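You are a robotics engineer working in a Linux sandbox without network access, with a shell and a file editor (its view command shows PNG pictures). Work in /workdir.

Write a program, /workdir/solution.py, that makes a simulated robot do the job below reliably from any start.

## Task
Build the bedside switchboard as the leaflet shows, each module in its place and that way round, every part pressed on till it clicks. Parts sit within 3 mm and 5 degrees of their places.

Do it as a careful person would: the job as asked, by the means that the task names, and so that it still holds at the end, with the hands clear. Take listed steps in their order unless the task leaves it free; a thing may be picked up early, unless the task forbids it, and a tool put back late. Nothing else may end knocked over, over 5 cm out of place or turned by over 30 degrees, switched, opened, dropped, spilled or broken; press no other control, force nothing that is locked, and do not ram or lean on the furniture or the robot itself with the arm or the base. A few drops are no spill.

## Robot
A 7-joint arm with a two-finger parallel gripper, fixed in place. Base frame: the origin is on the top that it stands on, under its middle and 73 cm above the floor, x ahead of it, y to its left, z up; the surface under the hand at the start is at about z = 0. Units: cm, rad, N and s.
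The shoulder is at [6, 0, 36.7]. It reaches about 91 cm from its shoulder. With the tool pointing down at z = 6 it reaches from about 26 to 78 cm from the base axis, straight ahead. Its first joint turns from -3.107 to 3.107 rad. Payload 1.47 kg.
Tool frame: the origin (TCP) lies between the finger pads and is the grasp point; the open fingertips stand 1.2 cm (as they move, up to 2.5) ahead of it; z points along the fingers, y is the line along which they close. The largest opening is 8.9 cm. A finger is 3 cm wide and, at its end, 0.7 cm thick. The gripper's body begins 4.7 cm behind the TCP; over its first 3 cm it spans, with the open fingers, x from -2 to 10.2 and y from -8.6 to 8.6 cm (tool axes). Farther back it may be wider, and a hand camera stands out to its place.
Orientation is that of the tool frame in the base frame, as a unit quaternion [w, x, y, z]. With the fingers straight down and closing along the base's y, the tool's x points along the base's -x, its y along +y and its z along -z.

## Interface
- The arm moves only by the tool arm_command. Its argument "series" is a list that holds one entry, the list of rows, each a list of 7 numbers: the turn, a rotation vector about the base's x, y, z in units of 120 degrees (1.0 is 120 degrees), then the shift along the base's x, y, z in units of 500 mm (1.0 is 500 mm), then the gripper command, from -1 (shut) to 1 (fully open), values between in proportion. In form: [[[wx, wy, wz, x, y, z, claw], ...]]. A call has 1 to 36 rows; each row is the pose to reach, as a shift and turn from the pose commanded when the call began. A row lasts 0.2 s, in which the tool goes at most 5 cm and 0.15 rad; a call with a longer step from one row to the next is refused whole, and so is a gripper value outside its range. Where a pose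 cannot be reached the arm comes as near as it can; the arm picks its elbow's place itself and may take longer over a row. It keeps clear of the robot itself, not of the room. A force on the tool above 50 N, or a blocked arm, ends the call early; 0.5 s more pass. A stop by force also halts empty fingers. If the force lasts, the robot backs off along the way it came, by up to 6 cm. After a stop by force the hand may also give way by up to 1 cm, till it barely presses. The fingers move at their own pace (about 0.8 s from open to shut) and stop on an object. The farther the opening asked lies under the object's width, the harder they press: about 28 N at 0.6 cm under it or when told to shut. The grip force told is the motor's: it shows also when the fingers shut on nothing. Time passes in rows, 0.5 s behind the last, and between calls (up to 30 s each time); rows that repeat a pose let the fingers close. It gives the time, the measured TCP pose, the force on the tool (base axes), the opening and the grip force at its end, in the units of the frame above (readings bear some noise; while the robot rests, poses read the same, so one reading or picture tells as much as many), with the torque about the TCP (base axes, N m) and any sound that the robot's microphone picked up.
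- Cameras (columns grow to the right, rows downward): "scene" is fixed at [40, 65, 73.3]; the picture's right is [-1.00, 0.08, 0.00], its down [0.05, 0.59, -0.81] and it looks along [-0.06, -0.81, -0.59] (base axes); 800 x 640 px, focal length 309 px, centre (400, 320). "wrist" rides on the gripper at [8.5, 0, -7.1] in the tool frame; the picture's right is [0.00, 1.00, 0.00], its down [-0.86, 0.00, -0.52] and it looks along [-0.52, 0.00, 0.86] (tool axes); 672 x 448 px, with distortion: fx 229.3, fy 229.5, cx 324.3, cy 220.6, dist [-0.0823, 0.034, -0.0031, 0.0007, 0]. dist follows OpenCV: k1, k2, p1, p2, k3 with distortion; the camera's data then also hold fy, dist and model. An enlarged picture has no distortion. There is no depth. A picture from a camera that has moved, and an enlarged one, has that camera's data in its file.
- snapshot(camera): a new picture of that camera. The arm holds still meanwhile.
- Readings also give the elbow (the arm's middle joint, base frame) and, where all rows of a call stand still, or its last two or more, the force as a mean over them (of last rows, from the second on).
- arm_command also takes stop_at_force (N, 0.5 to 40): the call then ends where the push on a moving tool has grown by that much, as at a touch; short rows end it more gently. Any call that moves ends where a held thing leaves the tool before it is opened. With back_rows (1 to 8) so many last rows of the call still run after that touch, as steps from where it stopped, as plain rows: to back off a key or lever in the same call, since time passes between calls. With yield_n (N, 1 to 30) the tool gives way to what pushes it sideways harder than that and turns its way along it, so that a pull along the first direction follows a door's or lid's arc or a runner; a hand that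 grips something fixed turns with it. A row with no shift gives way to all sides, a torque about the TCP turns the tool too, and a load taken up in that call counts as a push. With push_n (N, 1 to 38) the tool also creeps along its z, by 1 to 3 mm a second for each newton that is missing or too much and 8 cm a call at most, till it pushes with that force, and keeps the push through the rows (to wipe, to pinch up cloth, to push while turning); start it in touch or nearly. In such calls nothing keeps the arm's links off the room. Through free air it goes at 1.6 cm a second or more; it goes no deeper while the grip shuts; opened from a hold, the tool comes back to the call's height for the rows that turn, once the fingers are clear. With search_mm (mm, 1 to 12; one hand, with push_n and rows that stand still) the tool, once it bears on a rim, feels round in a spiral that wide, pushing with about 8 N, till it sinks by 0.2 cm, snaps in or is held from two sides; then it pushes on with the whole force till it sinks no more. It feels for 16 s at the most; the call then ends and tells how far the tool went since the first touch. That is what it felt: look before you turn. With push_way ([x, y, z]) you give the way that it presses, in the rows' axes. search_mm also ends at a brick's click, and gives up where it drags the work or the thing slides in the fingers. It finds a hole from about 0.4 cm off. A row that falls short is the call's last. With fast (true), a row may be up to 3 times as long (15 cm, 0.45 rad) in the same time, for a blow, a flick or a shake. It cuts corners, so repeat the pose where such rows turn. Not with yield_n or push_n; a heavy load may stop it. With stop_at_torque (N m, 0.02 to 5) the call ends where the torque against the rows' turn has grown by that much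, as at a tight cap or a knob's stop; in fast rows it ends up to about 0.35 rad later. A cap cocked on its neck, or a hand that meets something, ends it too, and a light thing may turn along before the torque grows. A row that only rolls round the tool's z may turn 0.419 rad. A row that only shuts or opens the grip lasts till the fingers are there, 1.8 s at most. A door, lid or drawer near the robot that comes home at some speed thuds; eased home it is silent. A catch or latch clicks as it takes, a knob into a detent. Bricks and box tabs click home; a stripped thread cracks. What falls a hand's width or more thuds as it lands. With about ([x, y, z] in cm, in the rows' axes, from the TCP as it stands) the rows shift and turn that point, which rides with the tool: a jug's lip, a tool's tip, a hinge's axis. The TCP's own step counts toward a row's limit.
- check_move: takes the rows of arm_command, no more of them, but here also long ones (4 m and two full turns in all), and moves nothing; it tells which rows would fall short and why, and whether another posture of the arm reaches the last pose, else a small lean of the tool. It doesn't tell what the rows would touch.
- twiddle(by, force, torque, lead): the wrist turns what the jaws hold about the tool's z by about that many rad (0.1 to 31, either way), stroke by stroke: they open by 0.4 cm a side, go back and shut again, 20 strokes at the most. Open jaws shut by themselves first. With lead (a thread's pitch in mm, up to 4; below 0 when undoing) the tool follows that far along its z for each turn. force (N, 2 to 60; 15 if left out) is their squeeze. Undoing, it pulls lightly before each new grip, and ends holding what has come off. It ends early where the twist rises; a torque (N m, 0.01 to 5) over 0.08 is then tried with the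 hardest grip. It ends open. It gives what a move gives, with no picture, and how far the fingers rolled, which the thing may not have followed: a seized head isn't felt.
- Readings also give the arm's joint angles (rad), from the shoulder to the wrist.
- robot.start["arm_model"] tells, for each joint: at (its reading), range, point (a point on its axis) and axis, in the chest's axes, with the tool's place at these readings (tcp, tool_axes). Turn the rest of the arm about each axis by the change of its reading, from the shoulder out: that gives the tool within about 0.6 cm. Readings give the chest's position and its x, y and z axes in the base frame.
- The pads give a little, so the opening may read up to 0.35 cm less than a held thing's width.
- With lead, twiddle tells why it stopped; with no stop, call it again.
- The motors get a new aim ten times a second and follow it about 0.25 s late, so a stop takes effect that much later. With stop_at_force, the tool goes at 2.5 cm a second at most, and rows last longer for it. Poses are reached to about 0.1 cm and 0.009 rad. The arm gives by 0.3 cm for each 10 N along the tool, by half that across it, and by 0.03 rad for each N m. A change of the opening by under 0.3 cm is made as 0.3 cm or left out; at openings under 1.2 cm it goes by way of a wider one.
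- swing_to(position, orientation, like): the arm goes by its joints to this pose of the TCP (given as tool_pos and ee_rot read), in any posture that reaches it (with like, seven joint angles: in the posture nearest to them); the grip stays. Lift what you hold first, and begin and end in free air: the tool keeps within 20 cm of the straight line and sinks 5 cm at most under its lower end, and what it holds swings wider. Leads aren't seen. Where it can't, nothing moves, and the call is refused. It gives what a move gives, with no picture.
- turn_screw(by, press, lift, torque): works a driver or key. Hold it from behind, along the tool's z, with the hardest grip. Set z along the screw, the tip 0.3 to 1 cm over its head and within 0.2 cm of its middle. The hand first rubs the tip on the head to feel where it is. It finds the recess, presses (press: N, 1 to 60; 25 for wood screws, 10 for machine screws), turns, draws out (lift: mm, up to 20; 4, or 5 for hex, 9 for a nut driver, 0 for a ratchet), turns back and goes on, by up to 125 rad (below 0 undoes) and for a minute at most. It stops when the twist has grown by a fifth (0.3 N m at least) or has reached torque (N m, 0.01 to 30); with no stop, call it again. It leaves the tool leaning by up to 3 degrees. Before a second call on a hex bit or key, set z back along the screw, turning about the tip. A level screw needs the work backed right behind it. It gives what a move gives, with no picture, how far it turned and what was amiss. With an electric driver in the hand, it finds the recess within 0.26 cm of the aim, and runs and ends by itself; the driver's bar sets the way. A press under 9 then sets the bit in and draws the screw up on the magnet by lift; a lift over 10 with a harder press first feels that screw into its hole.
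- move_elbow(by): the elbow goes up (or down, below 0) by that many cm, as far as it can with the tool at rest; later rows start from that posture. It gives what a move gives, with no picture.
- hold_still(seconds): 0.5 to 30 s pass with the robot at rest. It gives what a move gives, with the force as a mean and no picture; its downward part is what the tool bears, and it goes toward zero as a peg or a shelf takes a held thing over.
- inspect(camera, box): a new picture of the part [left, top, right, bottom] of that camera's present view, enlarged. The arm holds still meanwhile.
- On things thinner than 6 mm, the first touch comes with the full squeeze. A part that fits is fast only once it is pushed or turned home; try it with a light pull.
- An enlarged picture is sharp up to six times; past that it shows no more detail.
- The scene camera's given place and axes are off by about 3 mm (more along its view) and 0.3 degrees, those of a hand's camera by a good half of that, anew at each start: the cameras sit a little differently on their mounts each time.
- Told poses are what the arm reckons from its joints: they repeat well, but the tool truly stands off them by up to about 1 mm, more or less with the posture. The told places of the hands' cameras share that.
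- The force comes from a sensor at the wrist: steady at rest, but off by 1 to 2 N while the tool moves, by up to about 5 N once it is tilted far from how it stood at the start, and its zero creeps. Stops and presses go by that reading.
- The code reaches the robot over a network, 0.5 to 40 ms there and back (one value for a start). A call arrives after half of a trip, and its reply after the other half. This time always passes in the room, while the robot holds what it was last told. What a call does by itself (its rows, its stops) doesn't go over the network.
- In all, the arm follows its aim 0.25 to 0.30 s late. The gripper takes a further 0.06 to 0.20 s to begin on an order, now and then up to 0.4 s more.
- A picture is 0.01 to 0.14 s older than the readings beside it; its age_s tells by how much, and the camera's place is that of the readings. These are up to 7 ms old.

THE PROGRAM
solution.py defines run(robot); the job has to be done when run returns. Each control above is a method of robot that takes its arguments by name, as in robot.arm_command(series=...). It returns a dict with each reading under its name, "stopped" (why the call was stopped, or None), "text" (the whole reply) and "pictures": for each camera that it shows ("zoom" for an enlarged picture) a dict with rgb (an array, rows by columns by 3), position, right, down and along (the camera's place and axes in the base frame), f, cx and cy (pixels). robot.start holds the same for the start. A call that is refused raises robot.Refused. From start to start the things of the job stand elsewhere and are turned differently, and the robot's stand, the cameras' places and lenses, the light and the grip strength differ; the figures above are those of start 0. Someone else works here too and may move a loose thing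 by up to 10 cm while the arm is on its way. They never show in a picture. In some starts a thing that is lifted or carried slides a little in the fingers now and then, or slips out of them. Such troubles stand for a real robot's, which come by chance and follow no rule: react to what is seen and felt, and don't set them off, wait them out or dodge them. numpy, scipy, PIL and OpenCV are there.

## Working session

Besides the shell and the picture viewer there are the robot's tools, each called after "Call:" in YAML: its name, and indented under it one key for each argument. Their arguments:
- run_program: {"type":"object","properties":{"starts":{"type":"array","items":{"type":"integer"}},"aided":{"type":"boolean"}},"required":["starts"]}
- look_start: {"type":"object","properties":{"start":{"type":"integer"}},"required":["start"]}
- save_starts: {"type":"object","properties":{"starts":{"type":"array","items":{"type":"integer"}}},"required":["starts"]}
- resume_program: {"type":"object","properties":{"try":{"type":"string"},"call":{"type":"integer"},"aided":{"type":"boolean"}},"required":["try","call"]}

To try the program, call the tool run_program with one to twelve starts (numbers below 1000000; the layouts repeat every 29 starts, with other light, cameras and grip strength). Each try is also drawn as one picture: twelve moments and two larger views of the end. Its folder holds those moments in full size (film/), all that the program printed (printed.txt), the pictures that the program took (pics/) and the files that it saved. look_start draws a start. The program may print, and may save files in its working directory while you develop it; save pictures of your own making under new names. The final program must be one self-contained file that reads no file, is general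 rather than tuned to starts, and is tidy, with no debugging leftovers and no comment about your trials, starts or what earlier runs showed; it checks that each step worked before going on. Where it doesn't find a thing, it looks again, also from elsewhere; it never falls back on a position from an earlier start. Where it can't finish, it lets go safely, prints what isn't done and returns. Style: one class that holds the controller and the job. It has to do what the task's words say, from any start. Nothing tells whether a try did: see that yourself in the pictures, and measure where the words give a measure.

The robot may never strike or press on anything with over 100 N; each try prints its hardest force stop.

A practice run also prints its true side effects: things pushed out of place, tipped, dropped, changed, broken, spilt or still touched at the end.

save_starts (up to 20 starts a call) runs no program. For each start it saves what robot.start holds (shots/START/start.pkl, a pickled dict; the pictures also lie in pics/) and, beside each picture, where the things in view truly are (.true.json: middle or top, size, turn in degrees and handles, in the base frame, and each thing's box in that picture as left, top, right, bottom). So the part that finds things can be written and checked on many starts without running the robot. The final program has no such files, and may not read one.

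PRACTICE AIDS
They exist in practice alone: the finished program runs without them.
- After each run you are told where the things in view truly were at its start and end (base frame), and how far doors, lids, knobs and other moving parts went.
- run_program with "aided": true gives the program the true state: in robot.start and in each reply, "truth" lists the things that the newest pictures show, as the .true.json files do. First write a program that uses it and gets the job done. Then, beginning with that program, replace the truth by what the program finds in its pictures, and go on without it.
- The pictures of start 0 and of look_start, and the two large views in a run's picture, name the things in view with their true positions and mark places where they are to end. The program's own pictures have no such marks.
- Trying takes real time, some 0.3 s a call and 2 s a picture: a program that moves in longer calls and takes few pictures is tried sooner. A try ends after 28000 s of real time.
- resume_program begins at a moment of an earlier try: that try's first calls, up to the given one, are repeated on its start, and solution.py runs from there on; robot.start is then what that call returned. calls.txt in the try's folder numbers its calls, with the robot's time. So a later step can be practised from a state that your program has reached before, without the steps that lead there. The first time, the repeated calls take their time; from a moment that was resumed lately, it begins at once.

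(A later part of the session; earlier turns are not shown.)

```bash
cd /workdir; cat src/30_robot.py | sed -n 1,360p
```

```text
# ---------------------------------------------------------------------------------- the job

STEPS_OF_LEAFLET = [("grid", (0, 0, 0)), *[(kind, (x, y, -0.8)) for kind, (x, y, _) in zip(ORDER, SLOTS)],
                    ("cover", (0, 0, 0.8)), *[("knob", (x, y, 2.6)) for x, y, _ in SLOTS[4:6]]]
WHOLE = (-54, 54, -28, 27)
PATIENCE = 4500


def lies_in(part, place):
    """Whether a part lies in this place and only wants pressing."""
    off = inverse(place) @ likenesses(part)
    return part.tries < 2 and ((np.linalg.norm(off[:, :2, 3], axis=1) < 0.25) & (off[:, 2, 3] < 1.0)
                               & (np.linalg.norm(rotation_vector(off), axis=1) < (0.2 if part.kind == "knob" else 0.08))).any()


class Fitter:
    """Drives the arm and builds the switchboard. Whatever fails raises RuntimeError, and is then tried afresh."""

    def __init__(self, robot):
        self.robot = robot
        self.lens = robot.start["pictures"]["wrist"]
        self.mount = np.eye(4)
        self.first_y = robot.start["tool_pos"][1]
        self.room, self.leaflet = unknown_room(self.first_y), UNKNOWN_LEAFLET
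        self.shunned = blocks()
        self.site = self.seat = self.white = self.overview = self.lost_at = None
        self.held = self.hold = self.taken_from = None
        self.loose, self.built, self.steps = [], [], list(STEPS_OF_LEAFLET)
        self.clicks = self.searches = self.surveys = self.checked = 0
        self.opening, self.popped = WIDEST, False
        self.read(robot.start)

    # ---- moving

    def read(self, reply):
        w, x, y, z = reply["ee_rot"]
        self.pose = shift(reply["tool_pos"]) @ turn(Rotation.from_quat([x, y, z, w]).as_rotvec())
        self.joints = np.array(reply["joint angles"])
        self.width = reply["gripper_width"]
        self.reply = reply
        heard = reply.get("text", "").partition("heard:")[2]
        self.clicks += "snap" in heard or "click" in heard
        self.popped |= "pop" in heard
        if self.held and ("left the tool" in (reply["stopped"] or "") or reply["gripper_force"] < 3):
            kind, self.held, self.lost_at = self.held.kind, None, self.pose[:3, 3]
            raise RuntimeError(f"the {kind} slipped out of the fingers")

    def obstacles(self, but=None):
        return np.concatenate([self.room] + [solid_of(part) for part in self.loose + self.built if part is not but])

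    def shun(self, T):
        """Keeps the next plans away from a tool pose that has failed."""
        self.shunned = np.concatenate([self.shunned, placed(T, blocks((-0.5, 0.5, -0.5, 0.5, -16, -15)))])

    def in_the_way(self, but=None):
        return np.concatenate([self.obstacles(but), self.shunned])

    def work_so_far(self):
        return np.concatenate([solid_of(part) for part in self.built])

    def carried(self):
        return np.concatenate([hand(self.width)] + ([placed(self.hold, SHAPES[self.held.kind].blocks)] if self.held else []))

    def glide(self, *goals, opening=None, steps=(3.0, 3.0, 3.0), hold=0, **options):
        """Moves the tool straight through the goals, by such steps a row; tells whether the call was cut short."""
        self.opening = self.opening if opening is None else opening
        path = [self.pose]
        for goal, step in zip(goals, steps):
            start = path[-1]
            way, twist = (goal - start)[:3, 3], rotation_vector(goal @ inverse(start))
            count = int(max(np.linalg.norm(way) / step, np.linalg.norm(twist) / 0.12)) + 1
            for share in np.arange(1, count + 1) / count:
                path.append(turn(share * twist) @ start)
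                path[-1][:3, 3] = start[:3, 3] + share * way
        path = np.array(path[1:] + path[-1:] * hold)
        claw = np.full((len(path), 1), np.clip(2 * self.opening / WIDEST - 1, -1, 1))
        rows = np.hstack([rotation_vector(path @ inverse(self.pose)) / np.radians(120), (path - self.pose)[:, :3, 3] / 50, claw])
        try:
            self.read(self.robot.arm_command(series=[rows.tolist()], **options))
        except self.robot.Refused as refusal:
            raise RuntimeError(f"a move was refused: {refusal}") from refusal
        return self.reply["stopped"]

    def arrived(self, T):
        """Tells whether the tool is at a pose; if not, that pose is shunned."""
        there = np.linalg.norm((self.pose - T)[:3, 3]) < 0.4
        if not there:
            self.shun(T)
        return there

    def grip(self, opening):
        if abs(opening - self.opening) > 0.1 or abs(opening - self.width) > 0.3:
            self.glide(self.pose, opening=opening)

    def push(self, force, rows, **options):
        self.glide(hold=rows, push_n=force, push_way=[0, 0, -1], **options)

    def press(self, force):
        """Presses straight down on the spot and eases off again, giving way to the sides."""
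        self.push(force, 7, yield_n=2)
        self.push(2, 4, yield_n=2)

    def swing(self, goal, splits=3):
        """One swing by the joints, cut up where it is refused or would stray far; tells whether the arm got there.

        A short piece that is still refused is done as a glide.
        """
        T = arm(sweep(self.joints, goal))[0]
        path = T[:, :3, 3]
        strays = np.linalg.norm(path - np.linspace(path[0], path[-1], len(path)), axis=1).max() > 17
        sinks = path[:, 2].min() < path[[0, -1], 2].min() - 4
        if not (splits and (strays or sinks)):
            x, y, z, w = Rotation.from_matrix(T[-1, :3, :3]).as_quat().tolist()
            with suppress(self.robot.Refused):
                self.read(self.robot.swing_to(position=path[-1].tolist(), orientation=[w, x, y, z], like=goal.tolist()))
                if self.reply["stopped"]:
                    self.shun(self.pose)
                    raise RuntimeError(self.reply["stopped"])
                return True
        if not splits:
            self.glide(T[len(T) // 2], T[-1])
            return self.arrived(T[-1]) and np.abs(self.joints - goal).max() < 0.5
        return self.swing((self.joints + goal) / 2, splits - 1) and self.swing(goal, splits - 1)

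    def travel(self, goal):
        """Takes the arm to a posture, by another way if one is refused."""
        known = len(self.shunned)
        for _ in range(3):
            stops = route(self.joints, goal, self.carried(), np.concatenate([self.obstacles(), self.shunned[known:]]))
            if stops is None:
                break
            if all(self.swing(stop) for stop in stops):
                return
        self.shun(arm(goal[None])[0][0])
        raise RuntimeError("the arm finds no way")

    def hover(self, T, near):
        q, reached = settle_joints(T[None], near[None])
        if not reached[0]:
            raise RuntimeError("the work is out of reach")
        self.travel(q[0])

    def approach(self, T):
        """Goes in along the fingers, till they touch something at the latest; tells whether the tool got to the pose."""
        self.glide(T @ shift(-0.75 * BACK * Z), T, stop_at_force=6)
        return self.arrived(T)

    def withdraw(self):
        """Takes the hand out from among the things: up with a load, and out from under the stand, else back along the fingers."""
        up, fixed = shift(np.linspace(1, LIFT, 4)[:, None] * Z) @ self.pose, self.obstacles()
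        if self.held and self.held.kind in PLATES and clearance(up, self.carried(), STAND).min() < 0.8:
            ways = shift(np.concatenate([circle(far, 12) for far in (2, 4, 6)]) @ [X, Y])[:, None] @ up[1:]
            way = ways[hand_clearance(ways, self.carried(), fixed, 1.2).reshape(len(ways), -1).min(1).argmax()]
            self.glide(up[1], way[0], way[-1], steps=[1.2] * 3)
        elif self.held and hand_clearance(up, hand(self.width), fixed).min() > 0.2:
            self.glide(up[-1], steps=[1.2])
        else:
            first = shift((0.8 if self.held else 0.1) * Z) @ self.pose
            self.glide(first, first @ shift(-BACK * Z), steps=[1.2, 1.7])

    # ---- looking

    def look(self, target, side, far):
        """Puts the camera where it sees the target from as near to the given side as it can, if anywhere."""
        ring, about, roll, rise = lattice([0, 0.2, 0.4, 0.7], np.arange(6) * np.pi / 3, np.arange(12) * np.pi / 6, [0.2, 0.4]).T
        keep = (ring > 0) | (about == 0)
        facing = turn(np.arccos(unit(side)[2]) * unit(np.cross(Z, side))) @ spin(Z, about) @ spin(X, ring)
        camera = shift(target) @ facing @ shift(far * Z) @ DOWN @ spin(Z, roll) @ spin(X, -rise)
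        T, fixed = camera @ inverse(CAMERA), self.in_the_way()
        keep &= (facing[:, 2, 2] > 0.55) & ~hidden(camera[:, :3, 3], target + Z, STAND)
        keep[keep] = hand_clearance(T[keep], self.carried(), fixed) > 2.5
        q, cost = postures(T[keep], fixed, self.joints)
        cost += (5 * ring + rise)[keep]
        for best in np.argsort(cost)[:min(6, np.isfinite(cost).sum())]:
            with suppress(RuntimeError):
                self.travel(q[best])
                return True
            if self.reply["stopped"]:
                break
        return False

    def photo(self, points):
        """An enlarged picture of the hand's camera that takes in the points."""
        lens = self.lens
        rays = carry(inverse(self.pose @ CAMERA), points)
        flat = np.clip(rays[:, :2] / np.maximum(rays[:, 2:], 1), -1.8, 1.8)
        square = np.minimum((flat ** 2).sum(1, keepdims=True), 2)
        pixels = flat * (1 + lens["dist"][0] * square + lens["dist"][1] * square ** 2) * lens["f"] + [lens["cx"], lens["cy"]]
        height, width = lens["rgb"].shape[:2]
        low = np.clip(pixels.min(0), 0, [width - 40, height - 110])
        high = np.clip(pixels.max(0), low + 30, [width, height - 70])
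        picture = self.robot.inspect(camera="wrist", box=[int(v) for v in (*low, *high)])["pictures"]["zoom"]
        return view_of(picture, self.mount, placed(self.pose, hand(self.width)[:-2]))

    def screens(self, but=None):
        return grown(np.concatenate([STAND, self.obstacles(but)]), -0.12)

    def find_site(self):
        """Finds the case; the room and the first survey are laid out from it."""
        outward = self.pose[:3, 3] * [1, 1, 0]
        self.glide(shift(-unit(outward) * max(0, np.linalg.norm(outward) - 36)) @ self.pose)
        views, places = [], np.array([(38, 0), (33, 27), (33, -27), (44, 12), (44, -12), (28, 38), (28, -38)])
        for x, y in np.roll(places * [1, np.copysign(1, self.first_y)], -self.searches, 0):
            if self.look(np.array([x, y, 2]), np.array([-0.1, -y / 80, 1]), 46):
                views.append(self.photo(lattice([x - 23, x + 27], [y - 45, y + 45], [2])))
                pose = find_case(views[-1:] if len(views) < 4 else views, (10, 70, -55, 55), 8)
                if pose is not None:
                    self.built = [new_part("case", pose)]
                    self.lay_out(pose)
                    return
        raise RuntimeError("the case is not to be seen")

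    def lay_out(self, case):
        self.site = shift(case[:3, 3] * [1, 1, 0]) @ spin(Z, heading(case))
        self.room = placed(self.site, np.concatenate([ROOM, self.leaflet]))
        self.seat = self.site @ shift((BOARD_TOP + 4.2) * Z)

    def views_of(self, middle, tiles, far, height=2):
        """Pictures of tiles (x0, x1, y0, y1) of the site from four sides, taken well above whatever lies there."""
        sides = carry(spin(Z, 0.6 * np.sin(2 * self.searches)), [[0, 0.1, 1], [-0.7, 0.35, 1], [0, -0.7, 1], [0.7, 0.35, 1]])
        views, room = [], self.room
        self.room = np.concatenate([room, placed(self.site, blocks((-60, 60, -35, 30, 0, min(9, self.pose[2, 3] - 4))))])
        try:
            for side in sides:
                if self.look(at(self.site, [*middle, height]), self.site[:3, :3] @ side, far):
                    views += [self.photo(carry(self.site, lattice(tile[:2], tile[2:], [height]))) for tile in tiles]
        finally:
            self.room = room
        return views

    def survey(self):
        """Looks the whole table over, and more closely at what it isn't sure of."""
        views = [view for x in (0, -34, 34) for view in self.views_of((x, 2), [(x - 18, x + 18, -25, 2), (x - 18, x + 18, 1, 27)], 37)]
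        if self.white is None:
            case, (x, y) = self.built[0], self.site[:2, 3]
            pose = find_case(views, (x - 20, x + 20, y - 20, y + 20), 3)
            if pose is None:
                self.site, self.room, self.searches = None, unknown_room(self.first_y), self.searches + 1
                raise RuntimeError("the case is not where it seemed to be")
            case.pose = fit(SHAPES["case"], pose, views, blocks())[0]
            self.lay_out(case.pose)
            plates = [find_plate(kind, views, self.site, WHOLE, solid_of(case)) for kind in PLATES]
            self.loose = [plate for plate in plates if plate]
            self.mount = calibrate([case] + self.loose, views)
            self.lay_out(case.pose)
            self.leaflet = find_leaflet(views, self.site)
            self.lay_out(case.pose)
            self.white = usual(tones_at(carry(self.site, lattice([-6, -3, 0, 3, 6], [-3, 0, 3], [2])), views, blocks()))
        self.take_stock(views, WHOLE, 0.5)
        self.surveys += 1
        for part in self.loose if self.surveys < 4 else []:
            if part.match < 0.6 and part.kind not in PLATES:
                self.forget(part)
                self.search(part.pose[:3, 3], 9, 0.52)

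    def search(self, place, reach, least=0.57):
        """Looks over the surroundings of a place."""
        x, y, _ = at(inverse(self.site), place)
        span = (x - reach, x + reach, y - reach, y + reach)
        self.take_stock(self.views_of((x, y), [span], max(2 * reach, 26)), span, least)

    def search_work(self):
        """Looks whether a small part has fallen onto the work."""
        if len(self.built) < 2 or not self.wanted():
            return
        posture, before = self.overview
        middle = newly_there(before, self.view_from_above(posture), self.site)
        if middle is None or any(self.over_work(part) for part in self.loose):
            return
        x, y, z = at(inverse(self.site), middle)
        self.room, room = np.concatenate([self.room, placed(self.site, blocks((-10, 10, -8, 8, 0, 12)))]), self.room
        try:
            views = self.views_of((x, y), [(x - 6, x + 6, y - 6, y + 6)], 24, z)
        finally:
            self.room = room
        self.searches += 1
        work, best, back = self.work_so_far(), new_part(None, None, 0.5), inverse(self.seat)
        holes = blocks(*[(x - half, x + half, y - 2.05, y + 2.05, 0, 1) for x, y, half in SLOTS[len(self.built) - 2:]])
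        for kind in sorted(set(self.missing()) - set(PLATES)):
            poses, scores = guesses_on_work(kind, at(back, middle), placed(back, work), holes)
            T, match = best_fit(kind, self.seat @ poses, scores, views, grown(work, -0.15), 10, self.seat[2, 3] + 1.3)
            best = new_part(kind, T, match) if match > best.match else best
        if best.kind:
            self.loose.append(best)
            study(best, views, self.screens(best))
            self.name_modules()

    def account_for_parts(self):
        """Looks for a part that has fallen or gone from its place: on the work, nearby, and then everywhere."""
        if self.lost_at is None:
            return
        self.search_work()
        if self.missing():
            self.search(self.lost_at, 22 if set(PLATES) & set(self.missing()) else 14)
        self.lost_at = None
        self.search_work()
        if self.missing():
            self.survey()

    def missing(self):
        kinds = [kind for kind, _ in self.steps]
        for part in self.loose:
            kinds.remove(part.kind)
        return kinds

    def wanted(self):
        return [look_of(kind) for kind in self.missing() if kind not in PLATES]

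    def forget(self, part):
        self.loose = [other for other in self.loose if other is not part]

    def lose(self, part):
        self.forget(part)
        self.lost_at = part.pose[:3, 3]

    def over_work(self, part):
        x, y, z = at(inverse(self.site) @ part.pose, middle_of(part.kind))
        return abs(x) < 11 and abs(y) < 8.5 and z > 5

    def take_stock(self, views, span, least):
        """Brings what is known of the loose parts in a span of the site up to date."""
        def inside(part):
            x, y, _ = at(inverse(self.site), part.pose[:3, 3])
            return span[0] + 1 < x < span[1] - 1 and span[2] + 1 < y < span[3] - 1

        self.searches += 1
        self.loose = [part for part in self.loose if not inside(part) or self.confirm(part, views)]
        for kind in sorted(set(PLATES) & set(self.missing())):
            plate = find_plate(kind, views, self.site, span, self.work_so_far())
            self.loose += [plate] if plate else []
        known = np.concatenate([STAND, placed(self.site, NOT_PARTS), placed(self.site, self.leaflet)]
                               + [solid_of(part) for part in self.loose + self.built])
        found = find_small(views, self.white, self.site, span, known, self.wanted(), least) if self.wanted() else []
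        self.loose += found
        seen = [part for part in self.loose if inside(part) or any(part is new for new in found)]
        for part in seen:
            study(part, views, self.screens(part))
        self.name_modules()
        for part in seen:
            part.pose = rested(part.kind, part.pose, self.site)

    def name_modules(self):
        parts = [part for part in self.loose + [self.held] if part and part.kind in NARROW]
        identify(parts, [kind for kind, _ in self.steps if kind in NARROW], self.white)

    def confirm(self, part, views):
        """Fits a part anew about where it was; tells whether it is there, or at least may be there out of sight."""
        form, others, middle = SHAPES[part.kind], self.screens(part), at(part.pose, middle_of(part.kind))
        if sum(len(edges_in_view(form, part.pose, view, others)[0]) for view in views) < 22:
            return True
        T, match = fit(form, part.pose, views, others, slack=LEVEL)
        if match < SURE and part.kind not in PLATES:
            x, y, yaw = lattice(*[np.arange(-5, 6) * 0.3] * 2, np.arange(-3, 4) * 0.17).T
            poses = shift(middle + np.column_stack([x, y, 0 * x])) @ spin(Z, yaw) @ shift(-middle) @ part.pose
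            other = fit(form, poses[rough_match(form, poses, views).argmax()], views, others, slack=LEVEL)
            T, match = other if other[1] > match + 0.05 else (T, match)
        part.match = match
        if match > 0.45:
```

```bash
cd /workdir; cat src/30_robot.py | sed -n 361,700p
```

```text
            part.pose = T @ spin(Z, -heading(inverse(part.pose) @ T)) if part.kind == "knob" else T
        return match > 0.45

    def view_from_above(self, posture):
        self.grip(WIDEST)
        self.travel(posture)
        return self.photo(carry(self.site, lattice([-11, 11], [-8.5, 8.5], [7.5])))

    def overhead(self):
        """The postures in which the camera looks down on the work from either end, the nearer first."""
        q, cost = postures(self.site @ shift(21 * Z) @ DOWN @ spin(Z, np.array([0, np.pi])), self.obstacles(), self.joints)
        return q[np.argsort(cost)[:np.isfinite(cost).sum()]]

    def check_work(self):
        """Measures where the work stands now: from one side, and from the other too if it has moved or a plate is next."""
        base = [part for part in self.built if part.kind in ("case",) + PLATES][-1]
        form, views, T, match = SHAPES[base.kind], [], None, 0
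        others = grown(np.concatenate([blocks()] + [solid_of(part) for part in self.built[2:] if base.kind == "grid"]), 0.15)
        thorough = base is self.built[-1] or self.steps[0][0] in PLATES
        for posture in self.overhead():
            views.append(self.view_from_above(posture))
            self.overview = posture, views[-1]
            T, match = fit(form, base.pose, views, others, (0.4, 0.3, 0.2, 0.15, 0.1, 0.1), LEVEL)
            if not thorough and match > 0.5 and np.abs(carry(T - base.pose, corners(form.blocks))).max() < 0.17:
                return
        if match < 0.4:
            guess = flat_guesses(form, base.pose[2, 3], views, self.site, (-12, 12, -12, 12), 1)[0][1]
            T, match = fit(form, guess @ spin(Z, np.pi * (guess[:3, 0] @ self.site[:3, 0] < 0)), views, others, slack=LEVEL)
        if match < 0.4:
            raise RuntimeError("the work is not to be made out")
        change = T @ inverse(base.pose)
        self.seat = change @ self.seat
        for part in self.built:
            part.pose = change @ part.pose

    # ---- handling

    def pick(self, part, plan):
        """Takes a part up as planned. Tells False if a last look at it calls for a new plan."""
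        self.grip(plan.width + plan.play)
        self.travel(plan.start)
        kind, before = part.kind, part.pose
        views = [self.photo(corners(grown(solid_of(part), 1.8)))]
        if not self.confirm(part, views):
            self.lose(part)
            raise RuntimeError(f"the {kind} is no longer where it was")
        study(part, views, self.screens(part))
        self.name_modules()
        change = inverse(before) @ part.pose
        if part.kind != kind or np.linalg.norm(change[:3, 3]) > 0.7 or np.linalg.norm(rotation_vector(change)) > 0.15:
            return False
        pose = part.pose @ inverse(before) @ plan.pose
        T = pose @ plan.grip
        arrived = self.approach(T)
        if arrived:
            self.glide(self.pose, opening=plan.width - 0.8)
        if not (arrived and -0.55 < self.width - plan.width < 0.6):
            self.lose(part)
            self.shun(T)
            self.grip(plan.width + plan.play)
            self.withdraw()
            raise RuntimeError(f"the fingers missed the {kind}" if arrived else f"the fingers met something by the {kind}")
        self.forget(part)
        self.held, self.hold, self.taken_from = part, inverse(self.pose) @ pose, (pose, plan.start)
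        if kind not in PLATES and self.over_work(part) and self.depth_in_grid() > 0.25:
            self.ease_out()
        self.withdraw()
        return True

    def depth_in_grid(self):
        return 1.4 - corners(placed(inverse(self.seat) @ self.pose @ self.hold, SHAPES[self.held.kind].blocks))[:, 2].min()

    def ease_out(self):
        """Draws the held part out of a slot, rocking it and pulling no harder than it takes, so that the grid stays on."""
        for force in (5, 5, 8, 12, 18, 25):
            T = self.pose @ self.hold
            across = T[:3, 0] * np.sign(T[:3, 0] @ self.seat[:3, 0])
            squaring = np.cross(across, self.seat[:3, 0]) * (across @ self.seat[:3, 0] > 0.95)
            pivot = np.append(T[:2, 3], self.seat[2, 3] + 1)
            rocked = shift(pivot) @ turn(squaring + np.outer([0.05, -0.05, 0], self.seat[:3, 1])) @ shift(-pivot) @ self.pose
            self.glide(*rocked, steps=[0.15] * 3, push_n=force, push_way=[0, 0, 1], yield_n=2)
            if self.depth_in_grid() < -0.2:
                return
        self.lose(self.let_go(0.8))
        raise RuntimeError("a part is stuck in the grid")

    def let_go(self, play):
        part, self.held = self.held, None
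        part.pose = self.pose @ self.hold
        self.loose.append(part)
        self.glide(self.pose, opening=min(self.width + play, WIDEST))
        return part

    def put(self, goal, end):
        """Lowers the held part till it touches the ground in the given pose, and lets it settle there."""
        self.travel(end)
        T = goal @ inverse(self.hold)
        self.glide(shift(1.5 * Z) @ T, shift(0.5 * Z) @ T, shift(-0.35 * Z) @ T, steps=(1, 1, 0.17), stop_at_force=3)
        part = self.let_go(1.2)
        part.pose = goal if self.over_work(part) else settled(part.kind, part.pose, self.site)
        part.moves += 1
        self.withdraw()

    def rake(self, part, plan):
        """Pushes a part along with the shut fingers. Where it jams they rise as they go on, so as to roll it."""
        self.grip(0)
        self.travel(plan.start)
        part.pose = shift(0.8 * plan.way) @ part.pose
        self.lose(part)
        end, rolling = shift(plan.way) @ plan.begin, shift([[0.65, 0.6], [0.15, 0.6], [0.15, 0]] @ np.array([unit(plan.way), Z]))
        for _ in range(10 if self.approach(plan.begin) else 0):
            if not self.glide(end, steps=[0.35], stop_at_force=8):
                break
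            if self.glide(*rolling @ self.pose, steps=[0.35] * 3, stop_at_force=8):
                self.shun(plan.begin)
                break
        self.withdraw()

    def rearrange(self, part):
        """Brings a small part one move nearer to standing upright in the open; tells whether there is such a move."""
        plan = plan_turning(part, self.site, self.in_the_way(part), self.joints)
        if plan:
            if self.pick(part, plan):
                self.put(plan.goal, plan.end)
            return True
        plan = plan_raking(part, self.site, self.in_the_way(part), self.joints)
        if plan:
            self.rake(part, plan)
        return plan is not None

    def free(self, part):
        """Moves a part, or else one of its neighbours, so that it becomes easier to take."""
        near = [other for other in self.loose if other is not part and distance(other.pose[:3, 3], solid_of(part)).min() < 12]
        near.sort(key=lambda other: np.linalg.norm((other.pose - part.pose)[:3, 3]))
        if not any(self.rearrange(other) for other in [part] + near if other.kind not in PLATES):
            self.shunned = blocks()
            self.lose(part)
            raise RuntimeError(f"the {part.kind} can't be reached")

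    def make_room(self):
        """Moves the small parts that the growing switchboard would shut in."""
        later = np.concatenate([self.room, placed(self.site, blocks((-11, 11, -8.5, 8.5, 0, 9.2)))])
        for _ in range(8):
            self.account_for_parts()
            near = [part for part in self.loose if part.kind not in PLATES and distance(part.pose[:3, 3], later[-1:])[0] < 12]
            if not any(self.rearrange(part) for part in near if not ways_to_take(part, 1.4, 5, later, self.joints)):
                return

    def next_part(self, kind):
        """The loose part to deal with next: one that lies on the work, else the one of the kind that is nearest to ready."""
        self.account_for_parts()
        if all(part.kind != kind for part in self.loose):
            self.search_work()
        if all(part.kind != kind for part in self.loose):
            self.survey()
        parts = [part for part in self.loose if part.kind == kind or self.over_work(part)]
        if not parts:
            raise RuntimeError(f"the {kind} is not to be found")
        return max(parts, key=lambda part: (self.over_work(part), part.pose[2, 2] > 0.99, part.moves))

    # ---- building

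    def check_hold(self):
        """Looks at the held part, in case it has slid in the fingers or is not what it seemed."""
        part, T = self.held, self.pose @ self.hold
        form, give = SHAPES[part.kind], 0.03 if part.kind == "knob" else 0.3
        views = [self.photo(corners(grown(placed(T, form.blocks), 0.8)))]
        skew, doubt = (0.03, 0.02) if part.kind in PLATES else (0.002, 0.22 if part.kind == "knob" else 0.12)
        slid, turned = [fit(form, T, views, blocks(), (0.6, 0.45, 0.3, 0.2, 0.15, 0.1), slack, self.pose[:3, :3]) for slack in
                        ((give / 3, 0.05, give, 0.002, 0.01, 0.002), (0.4, 0.05, 0.4, skew, 0.2, skew))]
        part.pose = (turned if turned[1] > slid[1] + doubt else slid)[0]
        self.hold = inverse(self.pose) @ part.pose
        if part.kind in NARROW:
            part.step, part.seam = None, seam_of(part, views[0])
            study(part, views, blocks())
            self.name_modules()

    def height_over(self, place):
        return (self.pose @ self.hold - place)[2, 3]

    def set_in(self, place, near):
        """Sets the held part in its place and pushes it home as far as the fingers can; tells whether it clicked."""
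        kind, before = self.held.kind, self.clicks
        rise, depth = (5.0, 0.0) if kind in PLATES else (2.8, 0.3) if kind == "knob" else (5.5, 0.9)
        self.hover(shift(rise * Z) @ place @ inverse(self.hold), near)
        for attempt in range(3):
            self.check_hold()
            if self.held.kind != kind:
                raise RuntimeError(f"what seemed the {kind} is the {self.held.kind}")
            T = place @ inverse(self.hold)
            self.glide(shift((rise - 0.5) * Z) @ T, shift((depth + 1.5) * Z) @ T, shift(depth * Z) @ T, steps=(1, 1, 0.25), stop_at_force=4)
            if kind in ORDER and self.height_over(place) > 4.0:
                self.glide(shift(2 * Z) @ self.pose)
                self.lost_at = place[:3, 3]
                raise RuntimeError(f"something lies in the place of the {kind}")
            for _ in range(3):
                if kind != "cover" and self.clicks == before and self.height_over(place) > depth + 0.35:
                    self.push(8, 3, search_mm=4 + attempt)
            height = self.height_over(place)
            entered = height < (2.0 if kind == "cover" else depth + 0.45)
            for force in (25, 34):
                if kind not in PLATES and self.clicks == before and (entered or kind == "knob"):
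                    self.press(force)
            misfit = kind in ORDER and height < 0.25
            if self.clicks > before or (entered and not misfit):
                return self.clicks > before
            self.glide(shift(1.6 * Z) @ self.pose, shift(rise * Z) @ T, steps=(0.4, 1))
            if misfit:
                self.held.misfits.append(kind)
                self.name_modules()
                raise RuntimeError(f"what seemed the {kind} goes into its place without a click")
        raise RuntimeError(f"the {kind} won't go into its place")

    def find_cover(self, part, place):
        """Looks how the cover lies on the work."""
        views = [self.view_from_above(posture) for posture in self.overhead()]
        found = find_plate("cover", views, self.site, (-12, 12, -12, 12), self.work_so_far())
        if found is None or not self.over_work(found):
            self.lose(part)
            raise RuntimeError("the cover is no longer on the work")
        part.pose = max(likenesses(found), key=lambda pose: pose[:3, 0] @ place[:3, 0])

    def press_home(self, part, place):
        """Presses on a part with the shut fingers, in its middle and then round about, till it clicks.

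        A cover that doesn't click at once is looked at, and drawn into its place if it lies beside it.
        """
        if part.kind in PLATES:
            spots = [spot for edge in ((0, 0), (-8.6, 0), (8.6, 0), (0, -6.8), (0, 6.8)) for spot in (edge, (0, 0))]
        else:
            spots = [(0.5, y) for y in ((0,) if part.kind == "knob" else (0, -1.5, 1.5, 0))]
        top, before = corners(SHAPES[part.kind].blocks)[:, 2].max(), self.clicks
        part.tries += 1
        for count, (x, y) in enumerate(spots):
            astray = np.zeros(3)
            if part.kind == "cover" and (count or part.tries > 1):
                self.find_cover(part, place)
                astray = at(part.pose - place, [x, y, top]) * [1, 1, 0]
            T = shift(at(place, [x, y, top]) + lead(0) * Z) @ spin(Z, heading(place)) @ DOWN @ spin(Z, np.array([0, np.pi]))
            q, cost = postures(T, self.obstacles(), self.joints)
            T, far = shift(astray) @ T[cost.argmin()], np.linalg.norm(astray)
            self.grip(0)
            self.hover(shift(3 * Z) @ T, q[cost.argmin()])
            self.glide(shift(1.2 * Z) @ T, T, steps=(1, 0.25), stop_at_force=5)
            if far > 0.1:
                self.glide(self.pose, shift(-astray) @ self.pose, steps=[1, max(0.1, far / 25)], hold=2, push_n=5, push_way=[0, 0, -1])
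            if self.clicks == before and far < 0.4:
                self.press(36)
            excess = (self.pose - T)[2, 3]
            self.glide(shift(3 * Z) @ self.pose)
            if self.clicks > before:
                return
        if excess > 0.15:
            part.pose = part.pose if part.kind == "cover" else shift(excess * Z) @ place
            raise RuntimeError(f"the {part.kind} won't click home")
        print(f"the {part.kind} is down in its place, but was not heard to click")

    def do_step(self):
        """Does the next step of the leaflet."""
        kind, spot = self.steps[0]
        if self.checked < len(self.built):
            self.check_work()
            self.checked = len(self.built)
        if kind == "grid":
            self.make_room()
        place = self.seat @ shift(spot)
        for _ in range(9):
            part, clicked = self.next_part(kind), False
            if part.kind == kind and lies_in(part, place):
                break
            plan = plan_setting(part, place, self.in_the_way(part), self.joints) if part.kind == kind else None
            if not plan and part.kind == kind == "cover" and self.over_work(part):
                part.tries = max(part.tries, 1)
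                break
            if not plan:
                self.free(part)
            elif self.pick(part, plan):
                clicked = self.set_in(place, plan.end)
                self.let_go(0.8)
                self.glide(shift(3 * Z) @ self.pose)
                break
        else:
            raise RuntimeError(f"the {kind} won't come to hand")
        if self.popped or not clicked:
            self.press_home(part, place)
        self.forget(part)
        self.built.append(new_part(kind, place))
        self.steps.pop(0)
        self.shunned = blocks()
        if self.popped:
            self.popped = False
            self.press_home(new_part("grid", self.seat), self.seat)

    def recover(self):
        """Puts back what is held, and takes the hand clear."""
        if self.held:
            self.put(*self.taken_from)
        elif hand_clearance(self.pose, hand(self.width), self.obstacles())[0] < 1.2:
            self.withdraw()

    def finish(self):
        """Leaves the hand empty and clear of everything."""
        with suppress(RuntimeError):
            self.recover()
        with suppress(RuntimeError):
            if self.held:
                self.glide(shift(-self.pose[2, 3] * Z) @ self.pose, steps=[1.5], stop_at_force=4)
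                self.let_go(1.2)
                self.withdraw()
            self.glide(shift(max(0, 22 - self.pose[2, 3]) * Z) @ self.pose, stop_at_force=8)

    def work(self):
        """Goes through the leaflet, and gives up only where a step keeps failing or it all takes too long."""
        failures = 0
        for _ in range(100):
            if not self.steps or failures > 11 or self.reply["time"] > PATIENCE:
                break
            try:
                if failures:
                    self.recover()
                if self.site is None:
                    self.find_site()
                if not self.surveys:
                    self.survey()
                self.do_step()
                failures = 0
            except (RuntimeError, ValueError, IndexError, self.robot.Refused) as trouble:
                print(trouble)
                failures += 1
        self.finish()
        print("not done: " + ", ".join(kind for kind, _ in self.steps) if self.steps else "the switchboard is built")


def run(robot):
    Fitter(robot).work()
```

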